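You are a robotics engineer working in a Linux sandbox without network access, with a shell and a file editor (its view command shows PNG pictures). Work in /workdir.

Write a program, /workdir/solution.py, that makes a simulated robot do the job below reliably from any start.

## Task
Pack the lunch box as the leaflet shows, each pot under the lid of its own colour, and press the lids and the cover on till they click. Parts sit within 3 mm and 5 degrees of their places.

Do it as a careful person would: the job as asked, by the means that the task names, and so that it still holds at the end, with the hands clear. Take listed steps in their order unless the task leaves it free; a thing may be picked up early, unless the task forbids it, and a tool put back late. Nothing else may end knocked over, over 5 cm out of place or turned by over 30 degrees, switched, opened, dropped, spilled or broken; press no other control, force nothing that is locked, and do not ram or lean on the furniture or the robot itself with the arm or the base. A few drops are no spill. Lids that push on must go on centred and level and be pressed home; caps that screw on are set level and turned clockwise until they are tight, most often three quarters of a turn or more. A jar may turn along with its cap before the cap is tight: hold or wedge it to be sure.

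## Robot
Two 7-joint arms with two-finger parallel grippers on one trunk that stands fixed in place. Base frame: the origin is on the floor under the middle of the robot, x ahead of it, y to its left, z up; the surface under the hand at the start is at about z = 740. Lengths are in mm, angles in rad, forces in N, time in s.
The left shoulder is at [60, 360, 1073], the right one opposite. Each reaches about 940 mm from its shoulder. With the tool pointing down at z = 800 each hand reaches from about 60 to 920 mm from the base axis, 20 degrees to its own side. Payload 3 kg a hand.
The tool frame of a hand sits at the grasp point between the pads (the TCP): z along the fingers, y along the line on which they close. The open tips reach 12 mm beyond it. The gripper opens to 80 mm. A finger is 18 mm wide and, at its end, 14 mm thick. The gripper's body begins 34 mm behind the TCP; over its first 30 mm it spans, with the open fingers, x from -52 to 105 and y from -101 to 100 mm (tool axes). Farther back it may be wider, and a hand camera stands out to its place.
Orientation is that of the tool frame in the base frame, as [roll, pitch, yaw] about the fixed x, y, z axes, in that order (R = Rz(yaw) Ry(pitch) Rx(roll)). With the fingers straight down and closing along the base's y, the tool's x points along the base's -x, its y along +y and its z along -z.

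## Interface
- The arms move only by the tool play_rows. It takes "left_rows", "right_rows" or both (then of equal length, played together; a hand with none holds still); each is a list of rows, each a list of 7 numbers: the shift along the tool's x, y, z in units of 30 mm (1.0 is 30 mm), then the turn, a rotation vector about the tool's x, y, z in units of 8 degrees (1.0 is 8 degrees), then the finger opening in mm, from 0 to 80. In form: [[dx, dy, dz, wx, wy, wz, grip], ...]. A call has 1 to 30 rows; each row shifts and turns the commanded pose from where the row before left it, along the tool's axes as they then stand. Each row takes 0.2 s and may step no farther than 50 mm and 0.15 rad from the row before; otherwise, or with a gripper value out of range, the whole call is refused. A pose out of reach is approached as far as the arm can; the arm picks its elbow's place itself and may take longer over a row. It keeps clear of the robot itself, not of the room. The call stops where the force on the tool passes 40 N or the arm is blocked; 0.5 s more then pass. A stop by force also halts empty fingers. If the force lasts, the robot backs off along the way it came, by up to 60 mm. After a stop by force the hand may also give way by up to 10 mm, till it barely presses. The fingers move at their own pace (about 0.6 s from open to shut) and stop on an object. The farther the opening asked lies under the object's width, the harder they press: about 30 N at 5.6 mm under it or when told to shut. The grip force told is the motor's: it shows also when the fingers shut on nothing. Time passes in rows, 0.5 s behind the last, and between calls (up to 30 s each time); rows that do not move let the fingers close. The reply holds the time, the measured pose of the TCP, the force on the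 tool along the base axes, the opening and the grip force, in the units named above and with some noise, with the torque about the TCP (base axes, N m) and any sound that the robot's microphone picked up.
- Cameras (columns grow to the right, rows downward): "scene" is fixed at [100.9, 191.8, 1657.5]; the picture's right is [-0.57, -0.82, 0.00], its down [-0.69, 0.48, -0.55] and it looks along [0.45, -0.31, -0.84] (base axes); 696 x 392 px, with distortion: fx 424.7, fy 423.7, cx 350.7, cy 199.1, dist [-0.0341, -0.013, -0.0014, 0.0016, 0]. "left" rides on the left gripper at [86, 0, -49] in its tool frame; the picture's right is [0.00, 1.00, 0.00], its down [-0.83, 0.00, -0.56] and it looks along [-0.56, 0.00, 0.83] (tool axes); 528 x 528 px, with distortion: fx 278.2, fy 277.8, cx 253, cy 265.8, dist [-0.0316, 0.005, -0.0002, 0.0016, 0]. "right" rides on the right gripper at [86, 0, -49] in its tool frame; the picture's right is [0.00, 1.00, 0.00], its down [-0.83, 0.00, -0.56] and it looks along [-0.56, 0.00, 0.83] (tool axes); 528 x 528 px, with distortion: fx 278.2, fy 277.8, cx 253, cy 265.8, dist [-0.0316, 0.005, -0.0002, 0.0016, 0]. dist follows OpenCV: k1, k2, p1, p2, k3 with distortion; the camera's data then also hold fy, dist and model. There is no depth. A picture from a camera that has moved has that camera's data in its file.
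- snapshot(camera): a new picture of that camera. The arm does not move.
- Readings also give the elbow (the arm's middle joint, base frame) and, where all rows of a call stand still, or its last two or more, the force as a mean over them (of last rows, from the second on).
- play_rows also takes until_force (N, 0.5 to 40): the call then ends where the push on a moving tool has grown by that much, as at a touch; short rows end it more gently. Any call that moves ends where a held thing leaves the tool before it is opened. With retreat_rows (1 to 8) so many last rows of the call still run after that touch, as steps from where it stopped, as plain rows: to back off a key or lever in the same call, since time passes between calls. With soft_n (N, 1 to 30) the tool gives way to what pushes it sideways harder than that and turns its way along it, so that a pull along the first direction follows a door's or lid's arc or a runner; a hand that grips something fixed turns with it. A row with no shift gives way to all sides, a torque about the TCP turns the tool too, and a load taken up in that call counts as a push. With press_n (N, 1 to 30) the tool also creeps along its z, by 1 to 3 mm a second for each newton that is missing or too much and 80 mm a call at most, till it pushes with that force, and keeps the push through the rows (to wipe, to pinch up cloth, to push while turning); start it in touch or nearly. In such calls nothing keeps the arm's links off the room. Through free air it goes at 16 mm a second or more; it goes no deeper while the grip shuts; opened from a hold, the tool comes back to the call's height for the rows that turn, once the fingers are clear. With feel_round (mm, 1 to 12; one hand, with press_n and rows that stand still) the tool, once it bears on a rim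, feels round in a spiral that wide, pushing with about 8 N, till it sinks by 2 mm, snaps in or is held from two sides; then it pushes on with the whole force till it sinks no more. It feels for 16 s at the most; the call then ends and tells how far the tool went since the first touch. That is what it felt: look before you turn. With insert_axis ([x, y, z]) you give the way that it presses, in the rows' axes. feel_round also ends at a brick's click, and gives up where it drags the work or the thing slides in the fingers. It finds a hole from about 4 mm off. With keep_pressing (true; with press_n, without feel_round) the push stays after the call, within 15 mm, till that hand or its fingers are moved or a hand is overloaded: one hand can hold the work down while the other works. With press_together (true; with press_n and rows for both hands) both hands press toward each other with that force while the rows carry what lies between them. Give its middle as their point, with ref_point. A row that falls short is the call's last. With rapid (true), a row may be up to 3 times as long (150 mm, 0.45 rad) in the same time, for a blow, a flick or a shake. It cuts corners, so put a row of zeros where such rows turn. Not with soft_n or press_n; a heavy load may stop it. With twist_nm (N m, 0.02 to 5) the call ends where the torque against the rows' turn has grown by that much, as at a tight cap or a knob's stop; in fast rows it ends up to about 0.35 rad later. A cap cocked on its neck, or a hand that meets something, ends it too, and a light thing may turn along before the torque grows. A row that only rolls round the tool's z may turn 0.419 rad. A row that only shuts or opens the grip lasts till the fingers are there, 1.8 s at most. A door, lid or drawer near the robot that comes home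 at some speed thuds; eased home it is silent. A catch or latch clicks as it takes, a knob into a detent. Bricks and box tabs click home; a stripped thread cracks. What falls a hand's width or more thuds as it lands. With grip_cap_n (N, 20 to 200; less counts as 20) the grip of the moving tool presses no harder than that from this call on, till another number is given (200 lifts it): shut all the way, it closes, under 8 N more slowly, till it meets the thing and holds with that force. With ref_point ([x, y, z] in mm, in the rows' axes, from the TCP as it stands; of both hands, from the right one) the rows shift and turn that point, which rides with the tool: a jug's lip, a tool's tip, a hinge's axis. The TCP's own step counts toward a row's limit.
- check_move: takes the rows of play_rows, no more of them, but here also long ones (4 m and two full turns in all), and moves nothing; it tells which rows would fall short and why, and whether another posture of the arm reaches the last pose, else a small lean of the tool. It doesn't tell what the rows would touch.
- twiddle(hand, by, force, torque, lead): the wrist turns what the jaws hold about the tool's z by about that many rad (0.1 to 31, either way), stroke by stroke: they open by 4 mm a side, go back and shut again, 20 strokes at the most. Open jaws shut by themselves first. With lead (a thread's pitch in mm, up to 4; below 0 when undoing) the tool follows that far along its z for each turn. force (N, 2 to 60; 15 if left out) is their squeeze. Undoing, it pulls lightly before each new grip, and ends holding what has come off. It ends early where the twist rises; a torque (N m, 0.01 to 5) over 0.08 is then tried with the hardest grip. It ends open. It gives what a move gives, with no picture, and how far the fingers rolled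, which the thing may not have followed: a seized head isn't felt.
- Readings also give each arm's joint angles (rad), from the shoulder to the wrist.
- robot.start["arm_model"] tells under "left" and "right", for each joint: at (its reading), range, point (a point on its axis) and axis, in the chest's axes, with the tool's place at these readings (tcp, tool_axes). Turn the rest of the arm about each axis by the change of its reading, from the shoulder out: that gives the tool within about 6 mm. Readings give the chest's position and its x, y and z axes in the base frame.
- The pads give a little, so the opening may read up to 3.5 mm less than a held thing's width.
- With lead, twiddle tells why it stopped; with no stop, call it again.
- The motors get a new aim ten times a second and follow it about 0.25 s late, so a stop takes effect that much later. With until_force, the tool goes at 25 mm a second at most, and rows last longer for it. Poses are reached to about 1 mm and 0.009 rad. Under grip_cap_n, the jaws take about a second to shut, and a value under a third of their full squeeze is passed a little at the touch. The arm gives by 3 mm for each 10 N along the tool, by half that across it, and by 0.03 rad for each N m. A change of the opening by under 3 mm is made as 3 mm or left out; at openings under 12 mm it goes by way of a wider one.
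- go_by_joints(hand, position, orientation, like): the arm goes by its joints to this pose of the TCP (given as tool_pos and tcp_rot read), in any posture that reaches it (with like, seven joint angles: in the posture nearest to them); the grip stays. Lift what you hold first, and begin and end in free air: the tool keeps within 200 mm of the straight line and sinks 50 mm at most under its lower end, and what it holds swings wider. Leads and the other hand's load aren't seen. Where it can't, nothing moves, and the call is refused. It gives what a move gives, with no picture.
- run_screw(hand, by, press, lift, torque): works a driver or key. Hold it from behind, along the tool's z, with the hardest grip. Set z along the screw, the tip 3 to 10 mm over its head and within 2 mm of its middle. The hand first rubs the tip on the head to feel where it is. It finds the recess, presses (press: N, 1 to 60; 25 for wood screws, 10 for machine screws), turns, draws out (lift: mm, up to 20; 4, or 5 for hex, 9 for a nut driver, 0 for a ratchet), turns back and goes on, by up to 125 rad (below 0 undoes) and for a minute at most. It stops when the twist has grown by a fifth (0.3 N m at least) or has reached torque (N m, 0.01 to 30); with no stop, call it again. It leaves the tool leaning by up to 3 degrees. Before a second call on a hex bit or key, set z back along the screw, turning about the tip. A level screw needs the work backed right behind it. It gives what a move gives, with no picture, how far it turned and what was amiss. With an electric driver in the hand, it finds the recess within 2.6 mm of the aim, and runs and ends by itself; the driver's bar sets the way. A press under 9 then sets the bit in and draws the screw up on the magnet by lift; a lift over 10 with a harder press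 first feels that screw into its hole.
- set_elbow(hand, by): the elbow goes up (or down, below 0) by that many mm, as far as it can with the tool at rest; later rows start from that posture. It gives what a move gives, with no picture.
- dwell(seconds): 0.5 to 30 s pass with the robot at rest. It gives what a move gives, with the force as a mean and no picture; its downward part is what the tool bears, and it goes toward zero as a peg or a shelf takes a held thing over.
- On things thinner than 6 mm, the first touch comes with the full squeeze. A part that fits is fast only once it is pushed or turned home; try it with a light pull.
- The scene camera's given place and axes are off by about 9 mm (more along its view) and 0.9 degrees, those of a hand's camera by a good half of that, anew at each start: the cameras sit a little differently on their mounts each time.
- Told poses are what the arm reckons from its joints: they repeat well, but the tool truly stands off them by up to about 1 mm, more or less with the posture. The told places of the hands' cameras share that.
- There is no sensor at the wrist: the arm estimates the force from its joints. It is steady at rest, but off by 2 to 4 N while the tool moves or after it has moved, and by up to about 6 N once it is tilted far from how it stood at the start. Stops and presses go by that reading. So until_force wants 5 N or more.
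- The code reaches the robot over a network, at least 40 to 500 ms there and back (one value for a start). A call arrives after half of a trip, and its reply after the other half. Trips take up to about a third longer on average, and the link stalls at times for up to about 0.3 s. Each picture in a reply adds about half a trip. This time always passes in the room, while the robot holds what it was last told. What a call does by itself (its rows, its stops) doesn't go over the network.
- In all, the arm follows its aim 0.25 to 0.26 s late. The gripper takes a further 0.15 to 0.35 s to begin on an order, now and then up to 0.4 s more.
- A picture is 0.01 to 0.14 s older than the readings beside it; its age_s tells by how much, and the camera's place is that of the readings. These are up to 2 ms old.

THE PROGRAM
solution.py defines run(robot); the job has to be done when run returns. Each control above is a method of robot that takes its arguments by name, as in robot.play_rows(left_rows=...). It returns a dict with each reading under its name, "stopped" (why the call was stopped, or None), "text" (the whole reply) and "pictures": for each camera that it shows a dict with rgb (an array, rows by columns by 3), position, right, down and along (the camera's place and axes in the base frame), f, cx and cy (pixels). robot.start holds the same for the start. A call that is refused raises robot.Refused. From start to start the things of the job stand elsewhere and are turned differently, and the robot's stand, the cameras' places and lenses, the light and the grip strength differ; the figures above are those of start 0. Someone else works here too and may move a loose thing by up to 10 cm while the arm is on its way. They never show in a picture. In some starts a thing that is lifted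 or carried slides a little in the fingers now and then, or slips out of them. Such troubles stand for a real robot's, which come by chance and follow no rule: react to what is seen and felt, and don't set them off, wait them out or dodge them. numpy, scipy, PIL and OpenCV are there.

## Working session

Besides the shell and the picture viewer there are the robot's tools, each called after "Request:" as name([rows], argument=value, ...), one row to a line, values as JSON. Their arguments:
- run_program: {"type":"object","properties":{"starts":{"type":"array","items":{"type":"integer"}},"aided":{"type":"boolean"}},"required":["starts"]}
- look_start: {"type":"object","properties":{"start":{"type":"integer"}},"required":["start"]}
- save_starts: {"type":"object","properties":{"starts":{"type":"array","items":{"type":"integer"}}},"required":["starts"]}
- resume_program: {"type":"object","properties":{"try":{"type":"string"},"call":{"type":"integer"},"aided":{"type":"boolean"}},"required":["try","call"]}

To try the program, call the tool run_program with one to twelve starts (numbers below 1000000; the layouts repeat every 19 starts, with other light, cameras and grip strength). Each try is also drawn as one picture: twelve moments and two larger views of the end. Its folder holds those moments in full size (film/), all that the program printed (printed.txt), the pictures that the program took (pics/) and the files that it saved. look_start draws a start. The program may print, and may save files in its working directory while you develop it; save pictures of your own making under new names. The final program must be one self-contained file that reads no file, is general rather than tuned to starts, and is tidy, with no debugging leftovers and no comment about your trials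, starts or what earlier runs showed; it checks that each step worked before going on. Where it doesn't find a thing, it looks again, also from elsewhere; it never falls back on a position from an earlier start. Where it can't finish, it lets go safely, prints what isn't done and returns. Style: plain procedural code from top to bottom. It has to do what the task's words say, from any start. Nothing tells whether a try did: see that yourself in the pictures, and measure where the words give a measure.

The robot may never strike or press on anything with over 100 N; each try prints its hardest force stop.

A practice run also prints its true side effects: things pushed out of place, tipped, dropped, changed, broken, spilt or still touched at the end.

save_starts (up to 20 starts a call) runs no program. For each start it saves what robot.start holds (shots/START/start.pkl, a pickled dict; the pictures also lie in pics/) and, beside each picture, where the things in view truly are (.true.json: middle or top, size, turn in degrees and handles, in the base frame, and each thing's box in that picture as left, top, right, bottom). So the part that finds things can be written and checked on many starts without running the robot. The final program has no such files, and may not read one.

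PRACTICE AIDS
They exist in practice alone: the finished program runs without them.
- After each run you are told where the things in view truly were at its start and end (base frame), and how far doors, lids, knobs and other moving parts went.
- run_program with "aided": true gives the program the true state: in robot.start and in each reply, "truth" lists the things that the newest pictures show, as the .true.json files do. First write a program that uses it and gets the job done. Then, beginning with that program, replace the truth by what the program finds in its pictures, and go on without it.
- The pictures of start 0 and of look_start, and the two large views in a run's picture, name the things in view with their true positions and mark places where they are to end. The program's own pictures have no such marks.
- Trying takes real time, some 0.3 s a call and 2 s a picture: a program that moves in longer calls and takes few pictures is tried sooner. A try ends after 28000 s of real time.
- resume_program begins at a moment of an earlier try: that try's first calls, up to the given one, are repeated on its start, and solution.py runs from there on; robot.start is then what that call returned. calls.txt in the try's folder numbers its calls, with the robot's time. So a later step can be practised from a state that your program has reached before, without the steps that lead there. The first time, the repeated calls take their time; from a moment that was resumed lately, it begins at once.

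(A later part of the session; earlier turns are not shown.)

```bash
cd /workdir && cat src/1_head.py src/2_motion.py
```

```text
"""Pack the lunch box as its leaflet shows: dividers, pots, lids, ice pack, spoon, cover.

Lengths are in mm and angles in degrees.  A pose is a 4 x 4 matrix in the base frame.  A thing's own frame
sits in the middle of its underside, with x along its length.
"""
from contextlib import suppress
from functools import lru_cache
from itertools import product
from types import SimpleNamespace

import cv2
import numpy as np
from scipy.optimize import least_squares
from scipy.spatial import ConvexHull
from scipy.spatial.transform import Rotation

TABLE = 740.0
HANDS = ("right", "left")
OTHER = {"right": "left", "left": "right"}
SHOULDER = {"right": np.array([60.0, -360.0, 1073.0]), "left": np.array([60.0, 360.0, 1073.0])}
WRIST_TURN = {"right": (-108.0, 198.0), "left": (-198.0, 108.0)}   # hand's yaw against the arm's bearing
PARKED = {"right": (380.0, -600.0), "left": (380.0, 560.0)}
USUAL_POSTURE = [0.0, -0.4, 0.0, 2.6, 0.0, 0.9, 0.0]                # joint angles of a parked arm, in rad
HIGH = 1020.0                                                       # above everything on the table
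TIP, PALM, WRIST = 12.0, -34.0, -207.0                              # along the tool, from the grasp point
UP = np.array([0.0, 0.0, 1.0])
COLOURS = ("red", "yellow", "green", "blue")

W = SimpleNamespace()                                               # all that is known about robot and table


class Trouble(Exception):
    """A step that cannot be carried through."""


class Slipped(Exception):
    """The held thing has left the fingers."""


# ---------------------------------------------------------------- poses and solids

def frame(x=0.0, y=0.0, z=0.0, yaw=0.0, pitch=0.0, roll=0.0):
    T = np.eye(4)
    T[:3, :3] = Rotation.from_euler("xyz", [roll, pitch, yaw], degrees=True).as_matrix()
    T[:3, 3] = x, y, z
    return T


def hand_pose(x, y, z, yaw, lean=0.0):
    """Fingers down; the camera looks along the yaw, and a positive lean makes it look more steeply down."""
    return frame(x, y, z, yaw) @ frame(pitch=180.0 + lean)


def shifted(T, dx=0.0, dy=0.0, dz=0.0):
    return frame(dx, dy, dz) @ T


def at_height(T, z):
    return shifted(T, dz=z - T[2, 3])


def apply(T, points):
    return np.asarray(points, float) @ T[:3, :3].T + T[:3, 3]


def inverse(T):
    return np.linalg.inv(T)


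def wrap(angle, period=360.0):
    return (angle + period / 2) % period - period / 2


def heading(T):
    return np.degrees(np.arctan2(-T[0, 1], T[1, 1]))


def tilt(T):
    """How far a thing is from upright."""
    return np.degrees(np.arccos(np.clip(T[2, 2], -1, 1)))


def slant(T):
    """How far a tool is from pointing straight down."""
    return 180 - tilt(T)


def leaning(T):
    """Whether a thing rests on none of its faces."""
    return abs(T[2, :3]).max() < np.cos(np.radians(4))


def swung(T, axis, towards):
    """The pose, turned about its origin the shortest way till an axis points in a direction."""
    normal = np.cross(axis, towards)
    angle = np.arctan2(np.linalg.norm(normal), axis @ towards)
    turn = np.eye(4)
    turn[:3, :3] = Rotation.from_rotvec(normal / (np.linalg.norm(normal) + 1e-12) * angle).as_matrix()
    return frame(*T[:3, 3]) @ turn @ frame(*-T[:3, 3]) @ T


def plumb(T):
    return swung(T, T[:3, 2], -UP)


def gap(A, B):
    return np.linalg.norm(A[:2, 3] - B[:2, 3])


def solid(points):
    points = np.asarray(points, float)
    return SimpleNamespace(points=points, faces=np.unique(ConvexHull(points).equations.round(6), axis=0))


def block(xs, ys, zs):
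    return solid([(x, y, z) for x in xs for y in ys for z in zs])


def rounded(length, width, radius, levels, x=0.0):
    """A block with round corners; levels are pairs of a height and of how far the side is set in there."""
    points = []
    for z, inset in levels:
        for k, (sx, sy) in enumerate(((1, 1), (-1, 1), (-1, -1), (1, -1))):
            for a in np.radians(np.linspace(0, 90, 4) + 90 * k):
                r = max(radius - inset, 0.1)
                points.append((x + sx * (length / 2 - inset - r) + r * np.cos(a),
                               sy * (width / 2 - inset - r) + r * np.sin(a), z))
    return solid(points)


def turned(levels, x=0.0, oval=1.0):
    """A round body; levels are pairs of a height and a radius."""
    angles = np.radians(np.arange(0, 360, 9))
    return solid([(x + oval * r * np.cos(a), r * np.sin(a), z) for z, r in levels for a in angles])


# ---------------------------------------------------------------- the kit and the leaflet's plan

def part(colour, outline, size, seat=None, hold=None, way_in=None, rest=0.0, period=180.0, body=None, marks=()):
    """outline: the solids of that colour; seat: the place in the box; rest: how high above the table it waits;
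    period: the turn after which it looks the same (0 for round things); marks: what tells its way up."""
    body = body or outline
    return SimpleNamespace(colour=colour, outline=outline, body=body, size=size, seat=seat, hold=hold,
                           way_in=way_in, rest=rest, period=period, marks=marks,
                           corners=np.concatenate([shape.points for shape in body]))


def pinch(width, tips, slack, x=0.0):
    """The width between the pads, the height of their tips on the thing and how much they open to let it go."""
    return SimpleNamespace(width=width, tips=tips, slack=slack, x=x)


def fitting(entry, stop, short, room):
    """Heights in the box of a thing's underside: where it may first touch and where it is let go.
    short: how far above that it still counts as in; room: its play to the sides."""
    return SimpleNamespace(entry=entry, stop=stop, short=short, room=room)


def slot(z):
    """Lines across a divider's slot, each with the direction in which it faces."""
    return [(np.linspace((-9, 0, z + dz), (9, 0, z + dz), 24), (0, side, 0)) for dz in (-3, 0, 3) for side in (-1, 1)]


def hollow(z):
    """Lines across the edges of the ice pack's hollow."""
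    return [(np.linspace((x, 0, z), (x, y, z), 24), (0, 0, 1)) for x in (-30, 0, 30) for y in (-20, 20)]


def spokes(inner, outer, z, facing, x=0.0, oval=1.0):
    """Lines across the food in a pot, or across the inner edge of a lid or of the spoon's bowl."""
    lines = [apply(frame(yaw=turn), np.linspace((inner, 0, z), (outer, 0, z), 24)) for turn in range(15, 360, 30)]
    return [(line * (oval, 1, 1) + (x, 0, 0), (0, 0, facing)) for line in lines]


FLOOR, RIM, FLANGE, CROSS, PARTITION, POCKET = 4.0, 26.0, 17.5, -26.4, 38.9, 65.4
CELLS = {"red": (-59.4, 31.0), "yellow": (6.6, 31.0), "green": (-59.4, -31.0), "blue": (6.6, -31.0)}
HANDLE = rounded(70, 14, 2.5, [(41, 0), (55.2, 0), (57, 1.8)])
KIT = {
    "box": part("teal", [block((-97, 97), (-66.5, 66.5), (15.5, FLANGE)),
                         rounded(187, 126, 5, [(2, 2), (4, 0), (24.8, 0), (RIM, 1.2)])], (194, 133, RIM), period=360.0,
                body=[block((-93.5, 93.5), (60, 63), (0, RIM)), block((-93.5, 93.5), (-63, -60), (0, RIM)),
                      block((90.5, 93.5), (-63, 63), (0, RIM)), block((-93.5, -90.5), (-63, 63), (0, RIM)),
                      block((37.6, 40.2), (-63, 63), (0, RIM)), block((-92, 92), (-62, 62), (0, FLOOR - 1))]),
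    "rack": part("wood", [block((-72, 72), (-34, 34), (0, 12))], (144, 68, 12)),
    "white divider": part("white", [block((-63.5, 63.5), (-2, 2), (0, 32))], (127, 4, 32), frame(CROSS, 0, FLOOR),
                          pinch(4, 18, 10), fitting(RIM, FLOOR, 12, 0.8), rest=4.0, marks=slot(25)),
    "orange divider": part("orange", [block((-59.5, 59.5), (-2, 2), (0, 32))], (119, 4, 32), frame(CROSS, 0, FLOOR, 90),
                           pinch(4, 18, 10, x=15), fitting(36, FLOOR, 12, 0.8), rest=4.0, marks=slot(7)),
}
for _colour in COLOURS:
    KIT[_colour + " pot"] = part(_colour, [turned([(0, 23.3), (1.3, 24.5), (40, 24.5), (42, 23.0)])], (49, 49, 42),
                                 frame(*CELLS[_colour], FLOOR), pinch(49, 33.5, 6), fitting(36, FLOOR, 12, 1.5),
                                 period=0.0, marks=spokes(-15, 15, 41, 1))
for _colour in COLOURS:
    KIT[_colour + " lid"] = part(_colour, [turned([(0, 27.8), (11, 27.8), (12, 26.9)])], (55.5, 55.5, 12),
                                 frame(*CELLS[_colour], FLOOR + 33), pinch(55.5, 2, 5), fitting(46, 40, 2.5, 1.2),
                                 period=0.0, marks=spokes(17, 25.5, 0, -1))
KIT["ice pack"] = part("ice", [rounded(116.4, 47.4, 4, [(0, 4), (1.2, 1.2), (4, 0), (30, 0), (32.8, 1.2), (34, 4)])],
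                       (116, 47, 34), frame(POCKET, 0, FLOOR, 90), pinch(47, 27, 3), fitting(RIM, 11, 6, 1.2),
                       marks=hollow(34))
KIT["spoon"] = part("white", [rounded(66, 12, 2, [(0, 1.2), (1.2, 0), (10.8, 0), (12, 1.2)], x=-16.5),
                              turned([(2.5, 8), (5, 11.5), (10, 14.5)], x=31.5, oval=1.3)], (100, 29, 12),
                    frame(POCKET, -0.5, FLOOR + 29, 90), pinch(12, 6.5, 6, x=-3), fitting(38, 32.5, 4, 1.2),
                    period=360.0, marks=spokes(9, 14.5, 10, 1, x=31.5, oval=1.3))
KIT["cover"] = part("teal", [HANDLE], (194, 133, 57), frame(0, 0, FLANGE), pinch(14, 44, 14),
                    fitting(RIM, 21, 2.5, 1.0), body=[HANDLE, block((-97, 97), (-66.5, 66.5), (0, 41))])
STEPS = [name for name, thing in KIT.items() if thing.hold]


def kind_of(name):
    return name.split()[-1]


def middle(name, T):
    """The middle of the coloured part of a thing."""
    points = np.concatenate([shape.points for shape in KIT[name].outline])
    return apply(T, (points.min(0) + points.max(0)) / 2)


def within(name, T, points):
    """Which of some points lie inside a thing at a pose."""
    points = apply(inverse(T), points)
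    return np.any([(points @ shape.faces[:, :3].T + shape.faces[:, 3]).max(1) < 0.3 for shape in KIT[name].body], 0)


@lru_cache(None)
def filling(name):
    """Points that fill a thing."""
    ends = zip(KIT[name].corners.min(0) + 1, KIT[name].corners.max(0) - 1)
    grid = np.array(list(product(*(np.linspace(low, high, int((high - low) / 6) + 2) for low, high in ends))))
    return grid[within(name, np.eye(4), grid)]


def lowest(name, T):
    return apply(T, KIT[name].corners)[:, 2].min()


def highest(name, T):
    return apply(T, KIT[name].corners)[:, 2].max()


def on_table(name, T):
    return shifted(T, dz=TABLE - lowest(name, T))


def squared(name, T):
    """The pose, turned about the thing's middle onto the nearest of its faces."""
    level = swung(T, max((sign * T[:3, k] for k in range(3) for sign in (1, -1)), key=lambda axis: axis[2]), UP)
    return shifted(level, *(middle(name, T) - middle(name, level)))
# ---------------------------------------------------------------- moving the arms

def measured(hand):
    """The tool's pose as last read, in the frame that the hand camera's places are told in."""
    T = np.eye(4)
    T[:3, :3] = Rotation.from_euler("xyz", W.reply[hand + "_tcp_rot"]).as_matrix()
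    T[:3, 3] = W.reply[hand + "_tool_pos"] - W.reading_offset[hand]
    return T


def opening(hand):
    return W.reply[hand + "_gripper_width"]


def stretch(hand, T):
    """How far the wrist is from the shoulder with the tool at this pose; the arm is straight at 719."""
    flange = apply(T, (0, 0, WRIST)) - SHOULDER[hand]
    outward = flange - T[:3, 2] * (flange @ T[:3, 2])
    return np.linalg.norm(flange - 88 * outward / np.linalg.norm(outward))


def bearing(hand, T):
    x, y = T[:2, 3] - SHOULDER[hand][:2]
    return np.degrees(np.arctan2(y, x))


def wrist_turn(hand, T):
    mean = np.mean(WRIST_TURN[hand])
    return mean + wrap(heading(T) - bearing(hand, T) - mean)


def in_reach(hand, T, longest=707.0):
    low, high = WRIST_TURN[hand]
    return 230 < stretch(hand, T) < longest and low + slant(T) / 3 < wrist_turn(hand, T) < high - slant(T) / 3


def drawn_in(hand, T, longest=698.0):
    """The pose, moved towards the shoulder as far as it takes to be within reach."""
    inward = SHOULDER[hand][:2] - T[:2, 3]
    while stretch(hand, T) > longest:
        T = shifted(T, *(inward / np.linalg.norm(inward)))
    return T


def between(hand, A, B, step=30.0):
    """Poses from A to B along a straight line; the hand turns the way round that its wrist allows."""
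    yaw = wrist_turn(hand, plumb(B)) + bearing(hand, B) - wrist_turn(hand, plumb(A)) - bearing(hand, A)
    lean = Rotation.from_matrix((frame(yaw=yaw) @ A)[:3, :3].T @ B[:3, :3]).as_rotvec()
    turn = abs(np.radians(yaw)) + np.linalg.norm(lean)
    count = max(1, int(np.ceil(max(np.linalg.norm(B[:3, 3] - A[:3, 3]) / step, turn / 0.14))))
    longest = max(700.0, stretch(hand, A), stretch(hand, B)) + 2
    poses = []
    for t in np.arange(1, count + 1) / count:
        T = frame(yaw=t * yaw) @ A
        T[:3, :3] = T[:3, :3] @ Rotation.from_rotvec(t * lean).as_matrix()
        T[:3, 3] = (1 - t) * A[:3, 3] + t * B[:3, 3]
        poses.append(drawn_in(hand, T, longest))
    return poses


def note_release():
    """Note that the held thing is out of the hand, and where it was last."""
    W.things[W.held.name], W.held = measured(W.held.hand) @ W.held.pose, None


def play(hand, poses, **options):
    """Lead the hand through the poses; tells whether it got through without a stop."""
    for first in range(0, len(poses), 30):
        rows = []
        for T in poses[first:first + 30]:
            step = inverse(W.aim[hand]) @ T
            turn = np.degrees(Rotation.from_matrix(step[:3, :3]).as_rotvec())
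            rows.append([float(v) for v in (*(step[:3, 3] / 30), *(turn / 8), W.grip[hand])])
            W.aim[hand] = T
        W.reply = W.robot.play_rows(**{hand + "_rows": rows}, **options)
        W.snapped |= "snap" in W.reply["text"] or "click" in W.reply["text"]
        stopped = W.reply["stopped"] or np.linalg.norm(measured(hand)[:3, 3] - W.aim[hand][:3, 3]) > 12
        if stopped:
            W.aim[hand] = measured(hand)
        if W.held and (opening(W.held.hand) < W.held.width - 3.5 or "left the tool" in str(W.reply["stopped"])):
            note_release()
            raise Slipped
        if stopped:
            return False
    return True


def move(hand, *targets, step=30.0, **options):
    poses = [W.aim[hand]]
    for T in targets:
        poses += between(hand, poses[-1], T, step)
    return play(hand, poses[1:] + poses[-1:], **options)


def lower(hand, z, force=7.0, step=3.0, along=UP):
    """Sink to a height, or till something bears the hand; tells whether it got there."""
    drop = measured(hand)[2, 3] - z
    drops = np.linspace(0, drop, max(1, int(np.ceil(drop / step))) + 1)[1:]
    return play(hand, [shifted(W.aim[hand], *-along * dz) for dz in drops], until_force=force)


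def rise(hand, by, step=8.0):
    return move(hand, shifted(W.aim[hand], dz=by), step=step)


def line_up(hand, goal, tolerance, point=np.eye(4), above=10.0):
    """Come down to a pose so that a point of the tool is off by no more than a tolerance; False at a touch.

    The joints stop a little off their aims each time, so the tool bobs up and down till it stops well.
    """
    aim, wanted = goal, goal @ point
    if not move(hand, shifted(aim, dz=above), step=8, until_force=8):
        return False
    for _ in range(10):
        if not play(hand, [shifted(aim, dz=dz) for dz in (4, 2, 0, 0)], until_force=8):
            return False
        reached = measured(hand) @ point
        shift, turn = wanted[:2, 3] - reached[:2, 3], wrap(heading(wanted) - heading(reached))
        if np.linalg.norm(shift) < tolerance and abs(turn) < 0.8 * tolerance:
            break
        aim = frame(*(wanted[:2, 3] + 0.6 * shift), 0, 0.6 * turn) @ frame(*-wanted[:2, 3]) @ aim
    return True


def set_grip(hand, width):
    W.grip[hand] = float(np.clip(width, 0, 80))
    play(hand, [W.aim[hand]] * 3)


def park(hand):
    """Lead an arm out of the way and into its usual posture; tells whether it got there."""
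    home = hand_pose(*PARKED[hand], HIGH, 0)
    for _ in range(3):
        if gap(W.aim[hand], home) > 20:
            move(hand, drawn_in(hand, at_height(W.aim[hand], HIGH)), home)
            if measured(hand)[2, 3] > HIGH - 20:
                with suppress(W.robot.Refused):
                    W.reply = W.robot.go_by_joints(hand=hand, position=(home[:3, 3] + W.reading_offset[hand]).tolist(),
                                                   orientation=[np.pi, 0.0, np.pi], like=USUAL_POSTURE)
                    W.aim[hand] = measured(hand) if W.reply["stopped"] else home
    return gap(W.aim[hand], home) <= 20


def take_turn(hand):
    """One arm works at a time; the other one waits out of the way.

    An elbow drifts aside in the course of work, at the cost of reach and precision; parking sets it right.
    """
    W.hand = hand
    if not park(OTHER[hand]):
        raise Trouble(f"the {OTHER[hand]} arm does not get out of the way")
    if not W.held and abs(W.reply[hand + "_joint angles"][2]) > 1.3:
        park(hand)
```

```bash
cd /workdir && cat src/4_room.py src/5_looking.py src/6_planning.py
```

```text
# ---------------------------------------------------------------- room for the hand

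CELL, CORNER, TALL = 6.0, np.array([150.0, -850.0]), 250.0
GRID = CORNER + CELL * np.moveaxis(np.mgrid[:170, :250], 0, -1)


def map_clutter(views):
    """How high other things may stand: space is free where a picture sees the table or the kit through it."""
    masks = []
    for view in views:
        table = (likeness(view, cv2.GaussianBlur(view.rgb, (3, 3), 0), "table")[0] > 0.5).astype(np.uint8)
        kit = np.zeros_like(table)
        for name, T in W.things.items():
            corners = np.concatenate([shape.points for shape in KIT[name].body + KIT[name].outline])
            paint(kit, project(view, apply(T, corners)), 1)
        _, labels, stats, _ = cv2.connectedComponentsWithStats(table | cv2.dilate(kit, square(9)), connectivity=4)
        clear = ((labels > 0) & (stats[labels, cv2.CC_STAT_AREA] > 5000)).astype(np.uint8)
        masks.append(cv2.erode(cv2.dilate(clear, square(5)), square(9)))
    heights = np.zeros(GRID.shape[:2], np.float32)
    standing = np.ones(heights.shape, bool)
    for z in range(0, 120, 8):
        points = np.column_stack([GRID[standing], np.full(standing.sum(), TABLE + z)])
        seen, free = np.zeros((2, len(points)), bool)
        for view, mask in zip(views, masks):
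            pixels = project(view, points)
            inside = in_picture(view, pixels)
            columns, rows = pixels[inside].round().astype(int).T
            free[inside] |= mask[rows, columns] > 0
            seen |= inside & ~hidden(view, points, ignore=KIT)
        standing[standing] = seen & ~free
        heights[standing] = z + 8
    heights[heights > 110] = TALL
    x = GRID[..., 0]
    front = np.where((heights == TALL) & (x > 740), x, 2000).min(0)  # at the back stand leaflets, leaning away
    front = cv2.erode(front[None], np.ones((1, 21), np.uint8))
    slope = np.where((front > 770) & (x >= front), (x - front + CELL) / np.tan(np.radians(23)), TALL)
    return np.minimum(heights, slope).astype(np.float32)


def height_map(ignore=()):
    """The heights of the clutter and of the kit above the table, with a margin all round."""
    heights = W.clutter.copy()
    for name, T in W.things.items():
        for shape in KIT[name].body if name not in ignore else ():
            layer, points = np.zeros_like(heights), apply(T, shape.points)
            paint(layer, ((points[:, :2] - CORNER) / CELL)[:, ::-1], points[:, 2].max() - TABLE)
            heights = np.maximum(heights, layer)
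    return cv2.dilate(heights, square(3))


def sheet(xs, ys, z):
    """Points that cover a rectangle."""
    spans = [np.linspace(low, high, int((high - low) / 9) + 2) for low, high in (xs, ys)]
    return np.array([(x, y, z) for x in spans[0] for y in spans[1]])


HAND_BODY = np.concatenate([sheet((-19, 19), (-101, 101), -36), sheet((-26, 26), (-101, 101), -70),
                            sheet((-31, 31), (-101, 101), -110), sheet((-46, 46), (-46, 46), -112),
                            sheet((-46, 46), (-46, 46), -170), sheet((-56, -32), (-14, 14), -46),
                            sheet((70, 108), (-14, 14), -50)])


@lru_cache(None)
def finger_points(width):
    """The tips and knuckles of the fingers in the tool frame."""
    finger = np.concatenate([sheet((-9, 9), (0, 14), TIP), sheet((-10, 10), (10, 27), -20)]) + (0, width / 2, 0)
    return np.concatenate([finger, finger * (1, -1, 1)])


def headroom(heights, points):
    """For each point, how far it is above what stands there; a bare table leaves all the room needed."""
    rows, columns = np.clip(((points[:, :2] - CORNER) / CELL).round().astype(int), 0, np.array(heights.shape) - 1).T
    below = heights[rows, columns]
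    return np.where(below > 0, points[:, 2] - TABLE - below, 999.0)


def awkwardness(hand, T, width, maps):
    """How much speaks against working with the tool at this pose; with no width the fingers are sure of room."""
    body = apply(T, HAND_BODY)
    if not in_reach(hand, T) or body[:, 2].min() < TABLE + 2:
        return np.inf
    cost = 0.05 * max(0, stretch(hand, T) - 640) + 0.01 * abs(wrist_turn(hand, T) - np.mean(WRIST_TURN[hand]))
    cost += 0.5 * slant(T) + 80 * sum(gap(T, old) < 15 and np.linalg.norm((T - old)[:3, :3]) < 0.5 for old in W.failed)
    for heights, weight in zip(maps, (1.0, 0.1)):
        cost += weight * 8 * np.clip(4 - headroom(heights, body).min(), 0, 25)
        if width:
            cost += weight * 6 * np.clip(3 - headroom(heights, apply(T, finger_points(width))).min(), 0, 10)
    return cost


def room_maps(name):
    heights = height_map(ignore=(name,))
    return heights, cv2.dilate(heights, square(5))


def taken_up(name, points):
    """How many of some points lie inside the table, the clutter or the kit, but for the named thing."""
    inside = (points[:, 2] < TABLE - 1) | (headroom(W.clutter, points) < 0)
    for other, T in W.things.items():
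        if other != name and np.linalg.norm(points - T[:3, 3], axis=1).min() < np.linalg.norm(KIT[other].size):
            inside |= within(other, T, points)
    return inside.sum()


def crowding(name, T, width=0.0, slack=0.0):
    """How much speaks against shutting the fingers at this pose, for what else is in their way."""
    finger = np.mgrid[-9:10:3, 14:-slack / 2:-2.5, TIP:-25:-4].reshape(3, -1).T
    finger[:, 1] += (width + slack) / 2 + np.maximum(0, finger[:, 1]) * np.maximum(0, -6 - finger[:, 2]) / 30
    return 20 * taken_up(name, apply(T, np.concatenate([finger, finger * (1, -1, 1)]))) ** 0.5


def clearance(hand, T, heights):
    """How far the hand and what it holds are above everything, with the tool at this pose."""
    points = [HAND_BODY, finger_points(W.grip[hand])]
    if W.held and W.held.hand == hand:
        length, width, _ = KIT[W.held.name].size
        underside = sheet((-length / 2, length / 2), (-width / 2, width / 2), 0)
        points += [apply(W.held.pose, underside), apply(W.held.pose, KIT[W.held.name].corners)]
    return headroom(heights, apply(T, np.concatenate(points))).min()


def in_the_clear(hand, T):
    """The pose, brought within reach and raised above what stands near it."""
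    lift = 12 - clearance(hand, drawn_in(hand, T), height_map())
    return drawn_in(hand, shifted(T, dz=np.clip(lift, 0, HIGH - T[2, 3])))


def travel(hand, target):
    """Up, across and down, no higher than it takes to clear everything; the last stretch may be felt along."""
    heights, start = height_map(), W.aim[hand]
    level = max(start[2, 3], target[2, 3])
    for T in between(hand, start, target, 12):
        level = max(level, min(HIGH, T[2, 3] + 22 - clearance(hand, T, np.maximum(heights, 35))))
    doubt = np.clip(8 - clearance(hand, target, heights), 0, level - target[2, 3])
    legs = [drawn_in(hand, at_height(T, level)) for T in (start, target)]
    legs.append(drawn_in(hand, shifted(target, dz=doubt)) if doubt else target)
    if not all(np.allclose(T, W.aim[hand], rtol=0, atol=1e-3) or move(hand, T) for T in legs):
        return False
    return not doubt or move(hand, target, step=5, until_force=9)
# ---------------------------------------------------------------- looking round

SURVEY = {"left": ((540, 200, 25), (740, 400, 15), (760, 200, 15), (760, -30, 15)),          # x, y and lean
          "right": ((520, -700, 25), (540, -450, 25), (760, -450, 15), (760, -170, 15), (540, -130, 25))}
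CLOSE = ((-90, 0), (-90, 28), (0, 0), (90, 0), (90, 28), (180, 0))                           # turn and lean
WIDE = ((-70, 12), (20, 12), (110, 12))


def survey(shift=(0, 0)):
    """Pictures of the whole table from above."""
    views = []
    for hand, spots in SURVEY.items():
        take_turn(hand)
        move(hand, drawn_in(hand, at_height(W.aim[hand], HIGH)))
        for x, y, lean in spots:
            move(hand, drawn_in(hand, hand_pose(x + shift[0], y + shift[1], HIGH, 0, lean)))
            views.append(snapshot(hand))
    return views


def circle(hand, T, height, stations):
    """Pictures of a place from several sides."""
    take_turn(hand)
    W.grip[hand], views = W.grip[hand] if W.held else 80.0, []
    for turn, lean in stations:
        yaw = bearing(hand, T) + (turn if hand == "right" else -turn)
        pose = frame(*T[:2, 3], TABLE + height, yaw) @ hand_pose(1.6 * lean, 0, -lean / 3, 0, lean)
        travel(hand, in_the_clear(hand, pose))
        views.append(snapshot(hand))
    return views


def get_bearings():
    """Find the box, calibrate both hand cameras on it, then find the parts and map what else is there."""
    for shift in ((0, 0), (-50, 60), (30, -70), (-80, -40)):
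        W.things = {}
        views = survey(shift)
        W.balance = {hand: white_balance([view for view in views if view.hand == hand]) for hand in HANDS}
        box = find_box(views)
        if box is None:
            continue
        W.things["box"] = box
        W.clutter = map_clutter(views)
        close = {hand: circle(hand, box, 120, CLOSE) for hand in HANDS}
        if all(calibrate(hand, [view for view in views if view.hand == hand], close[hand], box) for hand in HANDS):
            break
    else:
        raise Trouble("the box was not found")
    W.things["box"] = box_way_round(close["right"] + close["left"], W.things["box"])
    for name in sorted(STEPS, key=lambda name: KIT[name].colour == "white"):   # glints on the others look white too
        T = detect(views, name)
        if T is not None:
            W.things[name] = T
    dividers = [T for name, T in W.things.items() if KIT[name].rest]
    if len(dividers) == 2:
        W.things["rack"] = frame(*np.mean(dividers, axis=0)[:2, 3], TABLE, heading(dividers[0]))
    W.clutter = map_clutter(views + close["right"] + close["left"])


def note(name, T):
    """Note a new pose of a thing; what is packed goes with the box."""
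    if name == "box":
        T = min((T, T @ frame(yaw=180)), key=lambda pose: abs(wrap(heading(pose) - heading(W.things["box"]))))
        for other in W.packed:
            W.things[other] = T @ inverse(W.things["box"]) @ W.things[other]
    W.things[name] = T


def spot(view, name):
    """Correct a thing's pose from one picture; tells whether it is there."""
    T = fit([view], name, W.things[name])
    share, expected = support([view], name, T, 3.0)
    if share < 0.5 or expected < 30:
        return False
    note(name, T)
    return True


def examine(name, T):
    """The pose of a thing from close by and from all sides, or None if it is not there after all."""
    hand = min(HANDS, key=lambda hand: np.linalg.norm(T[:3, 3] - SHOULDER[hand]) + 150 * (hand == "left"))
    views = circle(hand, frame(*middle(name, T)), middle(name, T)[2] - TABLE + 100, CLOSE)
    T = locate(views, name, [T])
    return None if T is None else right_way_up(views, name, T)


def search(name):
    """Find a thing that is not where it was: from above its old place, else all over the table."""
    old = W.things[name] if name == "box" else W.things.pop(name, None)
    for shift in (None, (0, 0), (-60, 70))[old is None:]:
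        views = circle(W.hand, old, 220, WIDE) if shift is None else survey(shift)
        T = detect(views, name) if name == "box" else locate(views, name, [old] if shift is None else [])
        if T is not None and name != "box":
            T = examine(name, T)
        if T is not None:
            note(name, T)
            return
    raise Trouble(f"the {name} was not found")
# ---------------------------------------------------------------- choosing how to take hold

NEAR = 400.0                                                         # nothing is put closer to the table's edge


def plan(kind, cost, hand, start, grasp, width=0.0, slack=0.0, goal=None, second=None):
    """kind: pack, ferry, scoop or drag; start and goal: poses of the thing; grasp: the tool's pose in its frame;
    width and slack: what the fingers shut on and open by; second: the other hand's grasp, if it takes over."""
    return SimpleNamespace(kind=kind, cost=cost, hand=hand, start=start, grasp=grasp, width=width, slack=slack,
                           goal=goal, second=second)


def cheapest(ways):
    return min(ways, key=lambda way: way.cost, default=plan("pack", np.inf, None, None, None))


def grasp_pose(name, side=0.0, lean=0.0):
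    """The usual grasp of a thing; leaning fingers hold with their lower corners."""
    grip = KIT[name].hold
    return hand_pose(grip.x, 0, grip.tips + abs(lean) / 20, side, lean) @ frame(x=np.clip(lean / 3, -6, 6), z=-TIP)


def stances(name, T, boxed):
    """The poses in which a thing is the same; in the box, round ones are held across their cell's diagonal."""
    period = KIT[name].period
    if period or not boxed:
        return [T @ frame(yaw=turn) for turn in np.arange(0, 360, period or 15)]
    return [frame(*T[:3, 3], heading(W.things["box"]) + turn) for turn in (45, 135, 225, 315)]


def seat_of(name):
    return W.things["box"] @ KIT[name].seat


def in_box(T):
    x, y, _ = apply(inverse(W.things["box"]), T[:3, 3])
    return abs(x) < KIT["box"].size[0] / 2 and abs(y) < KIT["box"].size[1] / 2


def in_order(name, T):
    """Whether a thing stands upright on the table, in its rack or at its own seat."""
    if in_box(T):
        return tilt(T) < 5 and gap(T, seat_of(name)) < 7 and name != "cover"
    return tilt(T) < 5 and T[2, 3] < TABLE + KIT[name].rest + 2


def best_pose(hand, poses, grasp, width, maps):
    """Of some poses of a thing, the one that the hand works at most easily, with its cost."""
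    costs = [awkwardness(hand, T @ grasp, width, maps) for T in poses]
    return min(costs), poses[int(np.argmin(costs))]


def best_way(name, source, places=None, leans=(0,)):
    """The hand and grasp that take a thing most easily to its seat, or to one of some places on the table."""
    maps, grip, boxed, ways = room_maps(name), KIT[name].hold, in_box(source), []
    sources, goals = stances(name, source, boxed), places or stances(name, seat_of(name), True)
    for hand, side, lean in product(HANDS, (0, 180) if KIT[name].period == 360 else (0,), leans):
        grasp = grasp_pose(name, side, lean)
        taking, start = best_pose(hand, sources, grasp, 0 if boxed else grip.width + 12, maps)
        taking += 0 if boxed else crowding(name, start @ grasp, grip.width, 10)
        putting, goal = best_pose(hand, goals, grasp, grip.width + 8 if places else 0, maps)
        ways.append(plan("ferry" if places else "pack", taking + putting + (hand == "left"), hand, start, grasp,
                         grip.width, grip.slack if boxed else 12, goal))
    return cheapest(ways)


def free_places(name):
    """Poses on bare table between the arms; a spoon lies so that either wrist can take it from either end."""
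    yaws = (-30, 0, 30, 150, 180, 210) if KIT[name].period == 360 else range(0, 360, 30)
    room = CELL * cv2.distanceTransform((height_map(ignore=(name,)) == 0).astype(np.uint8), cv2.DIST_L2, 5)
    spots = GRID[::4, ::4][(room > np.hypot(*KIT[name].size[:2]) / 2 + 20)[::4, ::4]]
    distances = np.linalg.norm(spots - (520, -80), axis=1) + 999 * (spots[:, 0] < NEAR)
    nearest = [k for k in np.argsort(distances)[:6] if distances[k] < 400]
    return [frame(x, y, TABLE, yaw) for x, y in spots[nearest] for yaw in yaws]


# ---------------------------------------------------------------- picking up what has fallen

RIGHTS_ITSELF = {"pot": 30.0, "lid": 50.0}                           # let go at less of a tilt, it falls upright
REACH_OVER = 78.0                                                    # between two hands side by side on one thing


def pinches(name):
    """Grasps from all sides of a thing, each with the width between the pads."""
    grip, height, end = KIT[name].hold, KIT[name].size[2], extent(name)[0] / 2 - 11
    if not KIT[name].period:
        levels, past = ((28, 39.5), 6) if name.endswith("pot") else ((6.5,), 4.5)
        for z, side, lean in product(levels, range(0, 360, 15), range(-180, 180, 10)):
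            yield hand_pose(0, 0, z, side, lean) @ frame(z=past - TIP), grip.width
        for side, roll in product(range(0, 360, 15), (90, -90)):     # by its two faces
            yield frame(z=height / 2, yaw=side, roll=roll) @ hand_pose(0, 0, 11, 0) @ frame(z=-TIP), height
        return
    stations = (grip.x, -end) if name == "spoon" else (grip.x, -end, end)
    for x, roll, side in product(stations, (0,) if name == "cover" else (0, 90, 180, 270), (0, 180)):
        across, deep = (height, grip.width) if roll % 180 else (grip.width, height)
        tips = deep / 2 - min(7, deep + 0.3)
        yield frame(x, 0, height / 2, roll=roll) @ hand_pose(0, 0, tips, side) @ frame(z=-TIP), across


def spares_palm(name, grasp):
    return apply(inverse(grasp), KIT[name].corners)[:, 2].min() > PALM + 2


def resting(name, grasp, place=np.eye(4)):
    """The pose in which a thing held so is set down on a place: as upright as a leaning hand can make it."""
    T = hand_pose(0, 0, 0, 0, np.degrees(np.arcsin(np.clip(grasp[2, 0], -0.52, 0.56)))) @ inverse(grasp)
    return on_table(name, place @ shifted(T, *-middle(name, T)))


def second_grasp(name, first):
    """The grasp from above with which the other hand can take a thing over, or None if it has no room."""
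    x, camera_end = first[0, 3], first[0, 0]
    if slant(first) > 150 and not KIT[name].period:
        return grasp_pose(name, heading(first) + 90)
    if slant(first) > 150 and (name != "spoon" or x < -30):
        return grasp_pose(name, 180 * (camera_end > 0))
    if KIT[name].period == 180 and slant(first) > 80 and x * camera_end > 40:
        return shifted(grasp_pose(name, 180 * (x < 0)), dx=x - np.sign(x) * REACH_OVER - KIT[name].hold.x)
    return None


def best_rescue(name, source):
    """The easiest way to pick up a thing that lies anyhow and to get it upright on the table again."""
    maps, ways = room_maps(name), []
    if not KIT[name].period:
        source = source @ frame(yaw=np.degrees(np.arctan2(source[2, 1], source[2, 0])))
    for grasp, width in pinches(name):
        if slant(source @ grasp) > 46 or not spares_palm(name, grasp):
            continue
        cost, second = 3 * crowding(name, source @ grasp, width, 8) + 0.3 * abs(grasp[0, 3]), None
        left_over = tilt(resting(name, grasp))
        if left_over < RIGHTS_ITSELF.get(kind_of(name), 5):
            cost += left_over
        else:
            second = second_grasp(name, grasp)
            cost += 150 if second is None else 60
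        ways += [plan("ferry", cost + awkwardness(hand, source @ grasp, 0, maps), hand, source, grasp, width, 8,
                      second=second) for hand in HANDS]
    return cheapest(ways)


def best_scoop(name, source):
    """The easiest way to pick up a long thing that leans sideways: by two of its edges, with the fingers level."""
    maps, width, height, ways = room_maps(name), KIT[name].hold.width, KIT[name].size[2], []
    roll, end = np.arctan2(source[2, 1], source[2, 2]), extent(name)[0] / 2 - 11
    sin, cos = abs(np.sin(roll)), abs(np.cos(roll))
    across = width * cos + height * sin
    tips = -min(abs(width * sin - height * cos) / 2 + 4, (width * sin + height * cos) / 2)
    for x, side in product(np.linspace(-end, KIT[name].hold.x if name == "spoon" else end, 5), (0, 180)):
        square_on = source @ frame(x, 0, height / 2, roll=-np.degrees(roll)) @ hand_pose(0, 0, tips, side)
        for tool in (square_on @ frame(z=-TIP), plumb(square_on) @ frame(z=-TIP)):
            grasp = inverse(source) @ tool
            if slant(tool) < 46 and spares_palm(name, grasp):
                cost = 170 + 3 * crowding(name, tool, across, 8) + crowding(name, tool, across, 18) / 5 + 0.3 * abs(x)
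                ways += [plan("scoop", cost + awkwardness(hand, tool, 0, maps), hand, source, grasp, across, 8)
                         for hand in HANDS]
    return cheapest(ways)


# ---------------------------------------------------------------- choosing what to do next

def best_lift(name, source):
    """Straight into the box if one hand can do that with ease, else first to a place where it can."""
    if not in_order(name, source):
        return best_rescue(name, source)
    way = best_way(name, source)
    if way.cost > 25 and (places := free_places(name)):
        ferry = best_way(name, source, places, (0, 12, -12, 24, -24, 34, -31))
        later = best_way(name, ferry.goal).cost
        ferry.cost += later + (90 if KIT[name].rest else 15)         # a divider on the table may topple
        way = cheapest([way, ferry])
        if way.cost > later + 100 and KIT[name].period:
            by_its_end = best_rescue(name, source)
            by_its_end.cost += later + 60
            way = cheapest([way, by_its_end])
    return way


def best_drag(name, source):
    """The easiest way to draw a thing along, with the shut fingers on its top, to where it is easier to lift."""
    maps, points, ends, ways = room_maps(name), apply(source, filling(name)), [], []
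    lengthwise, wedged = np.degrees(np.arctan2(source[1, 0], source[0, 0])), taken_up(name, points)
    lying = on_table(name, squared(name, source)) if leaning(source) else source
    for course in (*range(0, 360, 30), 6, -6, 174, -174):
        pull, grazing = frame(yaw=lengthwise + course)[:3, 0], 0.0
        for length in range(5, 161, 5):
            end = shifted(lying, *length * pull)
            grazing = max(grazing, (taken_up(name, points + length * pull) - wedged) / len(points))
            if end[0, 3] < min(NEAR, source[0, 3]) or grazing > 0.05:
                break
            if length % 40 == 0:
                cost = best_lift(name, end).cost + taken_up(name, apply(end, filling(name)))
                ends.append((min(cost, 300 + length * pull[0]) + (length / 25) ** 2 + 4000 * grazing, length, pull))
                if cost < 100:
                    break
    if not ends:
        return cheapest(ways)
    later, length, pull = min(ends, key=lambda end: end[0])
    hub = middle(name, source)
    x, y, _ = hub + pull * (max(-20, ((points - hub) @ pull).min()) if leaning(source) else 8)
    distances = np.linalg.norm(points[:, :2] - (x, y), axis=1)
    top = points[distances < distances.min() + 12, 2].max() + 1
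    for hand, roll, yaw, side in product(HANDS, (0, -18, 18, -28, 28), range(0, 360, 15), (0, 7, -7)):
        tool = hand_pose(x, y, top, yaw) @ frame(roll=roll) @ frame(side, -14 * np.sign(roll), -TIP)
        cost = awkwardness(hand, tool, 0, maps) + abs(side)
        if cost < 200:
            cost += crowding(name, tool) + awkwardness(hand, shifted(tool, *length * pull), 0, maps)
        ways.append(plan("drag", 20 + later + cost, hand, source, inverse(source) @ tool,
                         goal=shifted(source, *length * pull)))
    return cheapest(ways)


def choose_way(name):
    """A thing is lifted; one that is hemmed in or too far off is drawn along, unless that would topple it."""
    source = W.things[name]
    way = best_lift(name, source)
    if leaning(source):
        if KIT[name].period and name != "cover":
            way = cheapest([way, best_scoop(name, source)])
        worth_dragging = way.cost > 250
    else:
        low = highest(name, source) - lowest(name, source) < extent(name)[0] / 3
        worth_dragging = way.cost > 100 and low and not (KIT[name].rest and abs(source[2, 2]) > 0.5)
    return cheapest([way, best_drag(name, source)]) if worth_dragging else way
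```

```bash
cd /workdir && cat src/7_handling.py
```

```text
# ---------------------------------------------------------------- taking and putting

def depth(name, tool):
    """How far the finger tips reach down past a thing's top."""
    return highest(name, W.things[name]) - apply(tool, (0, 0, TIP))[2]


def way_out(tool):
    """The steepest direction along the pads, scaled to a rise of one."""
    up = UP - tool[:3, 1] * tool[2, 1]
    return up / up[2]


def over(name, tool, margin):
    """A tool's pose at a thing, drawn back till the finger tips are by a margin above it."""
    return shifted(tool, *way_out(tool) * (depth(name, tool) + margin))


def approach(name, way):
    """Hover over a thing and look at it; tells whether it is where it was thought to be.

    A fallen thing has just been seen from all sides, and may well be hidden from here.
    """
    take_turn(way.hand)
    W.things[name], W.grip[way.hand] = way.start, way.width + way.slack
    arrived = travel(way.hand, over(name, way.start @ way.grasp, 28))
    if not arrived:
        W.failed.append(way.start @ way.grasp)
        rise(way.hand, 50)
    if spot(snapshot(way.hand), name) or arrived and not in_order(name, way.start):
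        return arrived
    search(name)
    return False


def shut_on(hand, least, most):
    """Shut the fingers; tells whether something of about such a width is between them."""
    set_grip(hand, 0)
    if W.reply["stopped"]:                                           # a jolt halts the fingers
        set_grip(hand, 0)
    return least - 2.5 < opening(hand) + 0.7 < most + 2.5


def note_hold(name, hand, T, grasp, width):
    """Note that a hand has shut on a thing at a pose, and so has drawn it to the middle between its fingers."""
    pose = inverse(measured(hand)) @ T
    W.held = SimpleNamespace(name=name, hand=hand, pose=shifted(pose, dy=-(pose @ grasp)[1, 3]), width=width)


def take(name, way):
    """Take hold of a thing; tells whether the fingers have it."""
    hand, least, most = way.hand, way.width, way.width
    if way.kind == "scoop":                                          # it may turn between the pads
        least, most = min(KIT[name].hold.width, KIT[name].size[2]), way.width + 4
    if not approach(name, way):
        return False
    goal = W.things[name] @ way.grasp
    if line_up(hand, over(name, goal, 4), 0.4 if way.width < 10 else 1.0):
        lower(hand, goal[2, 3], along=way_out(goal))
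    if measured(hand)[2, 3] < goal[2, 3] + 2.5 and shut_on(hand, least, most):
        W.homes.setdefault(name, W.things[name])
        note_hold(name, hand, W.things.pop(name), way.grasp, least)
        return True
    W.failed.append(goal)
    set_grip(hand, way.width + way.slack)
    move(hand, over(name, goal, 28), step=6)
    if not in_order(name, way.start):
        search(name)
    return False


def drag(name, way):
    """Bear lightly on a thing and draw it along."""
    hand = way.hand
    if not approach(name, way):
        return
    touch = W.things[name] @ way.grasp
    if move(hand, shifted(touch, dz=8), step=8, until_force=8) and not lower(hand, touch[2, 3] - 16, step=1.0):
        move(hand, shifted(W.aim[hand], dz=-1.5))
        before = measured(hand)
        move(hand, shifted(W.aim[hand], *(way.goal - way.start)[:2, 3]), step=4, until_force=14)
        W.things[name] = shifted(W.things[name], *(measured(hand) - before)[:2, 3])
    else:
        W.failed.append(touch)
    rise(hand, 40)
    if leaning(way.start):
        search(name)


def let_go():
    """Open the fingers a little and draw them up past the thing."""
    held = W.held
    note_release()
    set_grip(held.hand, max(held.width, opening(held.hand)) + KIT[held.name].hold.slack)
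    rise(held.hand, depth(held.name, W.aim[held.hand]) + 14, step=4)


def check_hold(view):
    """Correct the pose of the held thing from a picture; it counts as sunk or tipped only if that shows clearly.

    A divider is seen edge on, which does not tell its height.
    """
    name, T, pads = W.held.name, view.tool @ W.held.pose, view.tool @ frame(z=6)
    loose, proof = (SLIDING + ("pitch",), 0.04) if KIT[name].rest else (FLOATING, 0.2)
    fits = [(fit([view], name, T, (8, 4, 2, 2), SLIDING, pads), proof)]
    fits += [(fit([view], name, T, reaches, loose, pads), 0) for reaches in ((24, 12, 6, 3, 2), (10, 5, 3, 2), (4, 2))]
    T, _ = max(fits, key=lambda entry: support([view], name, entry[0], 1.0)[0] + entry[1])
    W.held.pose = inverse(view.tool) @ T


def set_aside():
    """Put the held thing on a free place, else where it came from."""
    name, hand, grasp = W.held.name, W.held.hand, inverse(W.held.pose)
    poses = [resting(name, grasp, place) for place in free_places(name) or stances(name, W.homes[name], False)]
    pose = best_pose(hand, poses, grasp, W.held.width + 8, room_maps(name))[1]
    goal = pose @ grasp
    travel(hand, shifted(goal, dz=20))
    line_up(hand, shifted(goal, dz=12), 3)
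    spare = apply(goal, finger_points(W.held.width))[:, 2].min() - TABLE
    lower(hand, goal[2, 3] - min(2, spare - 2), step=1.5)
    let_go()
    W.things[name] = frame(*pose[:3, 3], heading(pose)) if tilt(pose) < 5 else pose


def meeting(giver, first, second):
    """A thing's pose in mid-air at which two hands with these grasps come at it from their own sides.

    All of it is pitched, as no wrist can turn a camera to the far side.
    """
    down = first[:3, 2] + second[:3, 2] + 0.1 * (first[:3, 0] + second[:3, 0])
    left = (first[:3, 2] - second[:3, 2]) * (1 if giver == "right" else -1)
    T = np.eye(4)
    T[:3, :3] = Rotation.align_vectors([(0, 1, 0), -UP], [100 * left, down])[0].as_matrix()
    T[:3, 3] = -apply(T, (first[:3, 3] + second[:3, 3]) / 2)
    return frame(500, 0, TABLE + 100 + 0.45 * slant(first), pitch=28) @ T


def hand_over(second):
    """Pass the held thing to the other hand, if that gets hold of it; the empty hand goes out of the way."""
    name, giver, taker, heights = W.held.name, W.held.hand, OTHER[W.held.hand], height_map()
    grasps, width = {giver: inverse(W.held.pose), taker: second}, KIT[name].hold.width
    T = meeting(giver, grasps[giver], second)
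    T = shifted(T, dz=np.clip(20 - min(clearance(hand, T @ grasps[hand], heights) for hand in HANDS), 0, 120))
    aside = {hand: shifted(plumb(T @ grasps[hand]), dy=170 if hand == "left" else -170) for hand in HANDS}
    W.grip[taker] = min(width + 24, 80)
    try:
        if all(travel(hand, aside[hand]) for hand in (giver, taker)) and move(giver, T @ grasps[giver]):
            T = measured(giver) @ W.held.pose
            if (move(taker, *(T @ second @ frame(z=z) for z in (-100, -30)))
                    and move(taker, T @ second, step=3, until_force=9) and shut_on(taker, width, width)):
                note_hold(name, taker, T, second, width)
    finally:
        for hand in HANDS:
            if not W.held or W.held.hand != hand:
                set_grip(hand, opening(hand) + 16)
                move(hand, W.aim[hand] @ frame(z=-100), aside[hand], step=20)
    move(W.held.hand, aside[W.held.hand])
    take_turn(W.held.hand)


# ---------------------------------------------------------------- into the box

NUDGES = ((0, 0, 0), (0, 0, 0), (1, 0, 0), (-1, 0, 0), (0, 1, 0), (0, -1, 0))    # x, y and yaw, in units of room
ENDWISE = ((2, 0, 0), (-2, 0, 0), (0, 0, 0.7), (0, 0, -0.7), (3, 0, 0), (-3, 0, 0), (4, 0, 0), (-4, 0, 0))
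ASLANT = tuple(product((1.2, -1.2), (1.2, -1.2), (0,)))


def sight_seat(name):
    """Hover over the box and look at it and at the held thing; gives the pose that this is to take, or None."""
    hand, pot = W.held.hand, name.replace("lid", "pot")
    for _ in range(3):
        take_turn(hand)
        grasp = inverse(W.held.pose)
        cost, seat = best_pose(hand, stances(name, seat_of(name), True), grasp, 0, room_maps(name))
        turn = inverse(seat_of(name)) @ seat
        offset = (W.things["box"] - seat)[:2, 3] if pot == name else -50 * (seat @ grasp)[:2, 0]
        hover = at_height(shifted(seat, *offset), TABLE + 72) @ grasp
        if not (np.isfinite(cost) and travel(hand, in_the_clear(hand, hover))):
            break
        view = snapshot(hand)
        check_hold(view)
        box_shows = name == "cover" or spot(view, "box")
        if pot != name and (spot(view, pot) or box_shows):
            return frame(*W.things[pot][:3, 3], heading(seat_of(name) @ turn))
        if box_shows:
            return seat_of(name) @ turn
        search("box")
    return None


def insert(name):
    """Set the held thing into its seat; tells whether it went all the way down."""
    hand, way = W.held.hand, KIT[name].way_in
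    for nudge in NUDGES + (ENDWISE if KIT[name].rest else ASLANT):
        seat = sight_seat(name)
        if seat is None:
            break
        x, y, yaw = way.room * np.array(nudge)
        high, entry, stop = (at_height(seat @ frame(x, y, 0, yaw), TABLE + z) @ inverse(W.held.pose)
                             for z in (64, way.entry, way.stop))
        if (move(hand, high, step=5, until_force=12)
                and line_up(hand, shifted(entry, dz=2.5), 0.38 * way.room, W.held.pose)):
            lower(hand, stop[2, 3] - 1, step=1.0)
        reached = (measured(hand) @ W.held.pose)[2, 3] - TABLE
        if reached < way.stop + way.short:
            return True
        move(hand, high, step=6)
        early = reached - (way.entry if reached > way.entry - 1.5 else RIM)
        if 1.5 < early < 8:                                          # it hangs lower in the fingers than was thought
            W.held.pose = W.held.pose @ frame(z=-early)
    return False


def centre(name):
    """Lift the held thing a little within the box and set it down again right on its place."""
    hand, now = W.held.hand, measured(W.held.hand) @ W.held.pose
    seat = min(stances(name, seat_of(name), True), key=lambda T: abs(wrap(heading(T) - heading(now))))
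    goal = at_height(seat, now[2, 3]) @ inverse(W.held.pose)
    rise(hand, 3)
    line_up(hand, shifted(goal, dz=3), 0.5, W.held.pose, above=4)
    lower(hand, goal[2, 3] - 0.5, step=1.0)


def press(hand, forces):
    """Push straight down, harder each time; tells whether the click was heard."""
    for force in forces:
        lower(hand, measured(hand)[2, 3] - 28, force, step=1.0)
        if W.snapped:
            return True
    return False


def fasten(name):
    """Press the held lid or cover home and let it go; if it has not clicked, press on its middle."""
    hand, height = W.held.hand, KIT[name].size[2]
    if press(hand, (26,)):
        W.packed.append(name)
        if name != "cover":                                          # a hard push drags the pot aside
            centre(name)
    let_go()
    if name not in W.packed:
        x, y, z = W.things[name][:3, 3]
        move(hand, hand_pose(x, y, z + height + TIP + 10, heading(W.aim[hand])))
        set_grip(hand, 0)
        if press(hand, (26, 36)) or abs(measured(hand)[2, 3] - TIP - height - seat_of(name)[2, 3]) < 1:
            W.packed.append(name)
        rise(hand, 15)


# ---------------------------------------------------------------- checking what is packed

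LEEWAY = {"pot": 3.5, "lid": 1.4, "spoon": 1.6}                      # the rest are held in place by the box


def note_seated(name):
    T = W.things[name]
    W.things[name] = frame(*T[:2, 3], seat_of(name)[2, 3], heading(T))
    if name.endswith("lid"):
        W.things[name.replace("lid", "pot")] = at_height(W.things[name], TABLE + FLOOR)


def look_at_box():
    """A picture of the whole box from above, with its pose brought up to date as long as it is open."""
    for _ in range(3):
        W.grip[W.hand] = 80.0
        travel(W.hand, in_the_clear(W.hand, hand_pose(*W.things["box"][:2, 3], TABLE + 105, heading(W.aim[W.hand]))))
        view = snapshot(W.hand)
        if "cover" in W.packed or spot(view, "box"):
            break
        search("box")
    return view


def shows(view, name):
    """Correct a packed thing's pose from a picture; tells whether it is there, and a spoon the right way up."""
    T = fit([view], name, W.things[name], (8, 4, 2, 2))
    share, expected = support([view], name, T, 2.5)
    if share < 0.3 or expected < 20 or name == "spoon" and tilt(right_way_up([view], name, T)) > 90:
        return False
    W.things[name] = T
    return True


def astray(name):
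    """How far a thing is from its seat, as a share of its leeway."""
    error = inverse(seat_of(name)) @ W.things[name]
    turn = wrap(heading(error), KIT[name].period) if KIT[name].period else 0.0
    return max(np.linalg.norm(error[:2, 3]), abs(turn) * 0.6) / LEEWAY.get(kind_of(name), np.inf)


def tidy(names):
    """Look at packed things and centre those that are off their places; tells whether all of them show."""
    for _ in range(2 + len(names)):
        view = look_at_box()
        showing = [name for name in names if shows(view, name)]
        name = max(showing, key=astray, default=None)
        if name is None or astray(name) < 1:
            break
        if take(name, best_way(name, W.things[name])):
            centre(name)
            let_go()
            note_seated(name)
    return showing == names


def verified(name):
    """Look at a thing just packed.  A lid that has clicked is on its pot; anything else has to show there."""
    note_seated(name)
    if tidy([name]) or name.endswith("lid"):
        return True
    W.packed.remove(name)
    if name == "cover":
        raise Trouble("the cover has clicked, but does not show on the box")
    search(name)
    if in_box(W.things[name]) and in_order(name, W.things[name]) and astray(name) < 1:
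        W.packed.append(name)
    return name in W.packed


# ---------------------------------------------------------------- the job

def deliver(name):
    """One go at bringing a thing to its seat, or to a place from which that is easier."""
    if name not in W.things:
        search(name)
    way = choose_way(name)
    if not np.isfinite(way.cost):
        raise Trouble(f"the {name} is out of reach")
    if way.kind == "drag":
        drag(name, way)
        return
    if name == "cover" and way.kind == "pack":
        take_turn(way.hand)
        tidy([colour + " lid" for colour in COLOURS])
        pack("spoon")                                                # it lies loose, and may have been knocked
    if not take(name, way):
        return
    if KIT[name].rest and in_box(way.start):                         # a divider that is askew jams and lifts the box
        move(way.hand, shifted(plumb(W.aim[way.hand]), dz=8), step=2)
    rise(way.hand, 24, step=4)
    if way.second is not None:
        hand_over(way.second)
    W.snapped = False
    if way.kind != "pack" or not insert(name):
        set_aside()
        if way.kind == "scoop" or tilt(W.things[name]) > 5:
            search(name)
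    elif name.endswith(("lid", "cover")):
        fasten(name)
    else:
        let_go()
        W.packed.append(name)


def pack(name):
    """Bring one thing to its seat, with a fresh look and a fresh plan after each mishap."""
    W.failed = []
    for _ in range(14):
        try:
            if name not in W.packed:
                deliver(name)
            if name in W.packed and verified(name):
                return
        except Slipped:
            rise(W.hand, 40)
            if name not in W.packed:
                search(name)
    raise Trouble(f"the {name} did not go into its place")


def run(robot):
    W.robot, W.reply, W.hand, W.held, W.snapped = robot, robot.start, "right", None, False
    W.packed, W.failed, W.homes = [], [], {}
    W.reading_offset = {hand: np.zeros(3) for hand in HANDS}
    W.aim = {hand: measured(hand) for hand in HANDS}
    W.grip = {hand: 80.0 for hand in HANDS}
    W.mount = {hand: np.eye(4) for hand in HANDS}
    try:
        get_bearings()
        for name in STEPS:
            pack(name)
    except (Trouble, robot.Refused) as trouble:
        print(f"Stopped: {trouble}.  Not packed:", ", ".join(name for name in STEPS if name not in W.packed))
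        if W.held:
            with suppress(Slipped):
                set_aside()
    for hand in HANDS:
        park(hand)
```

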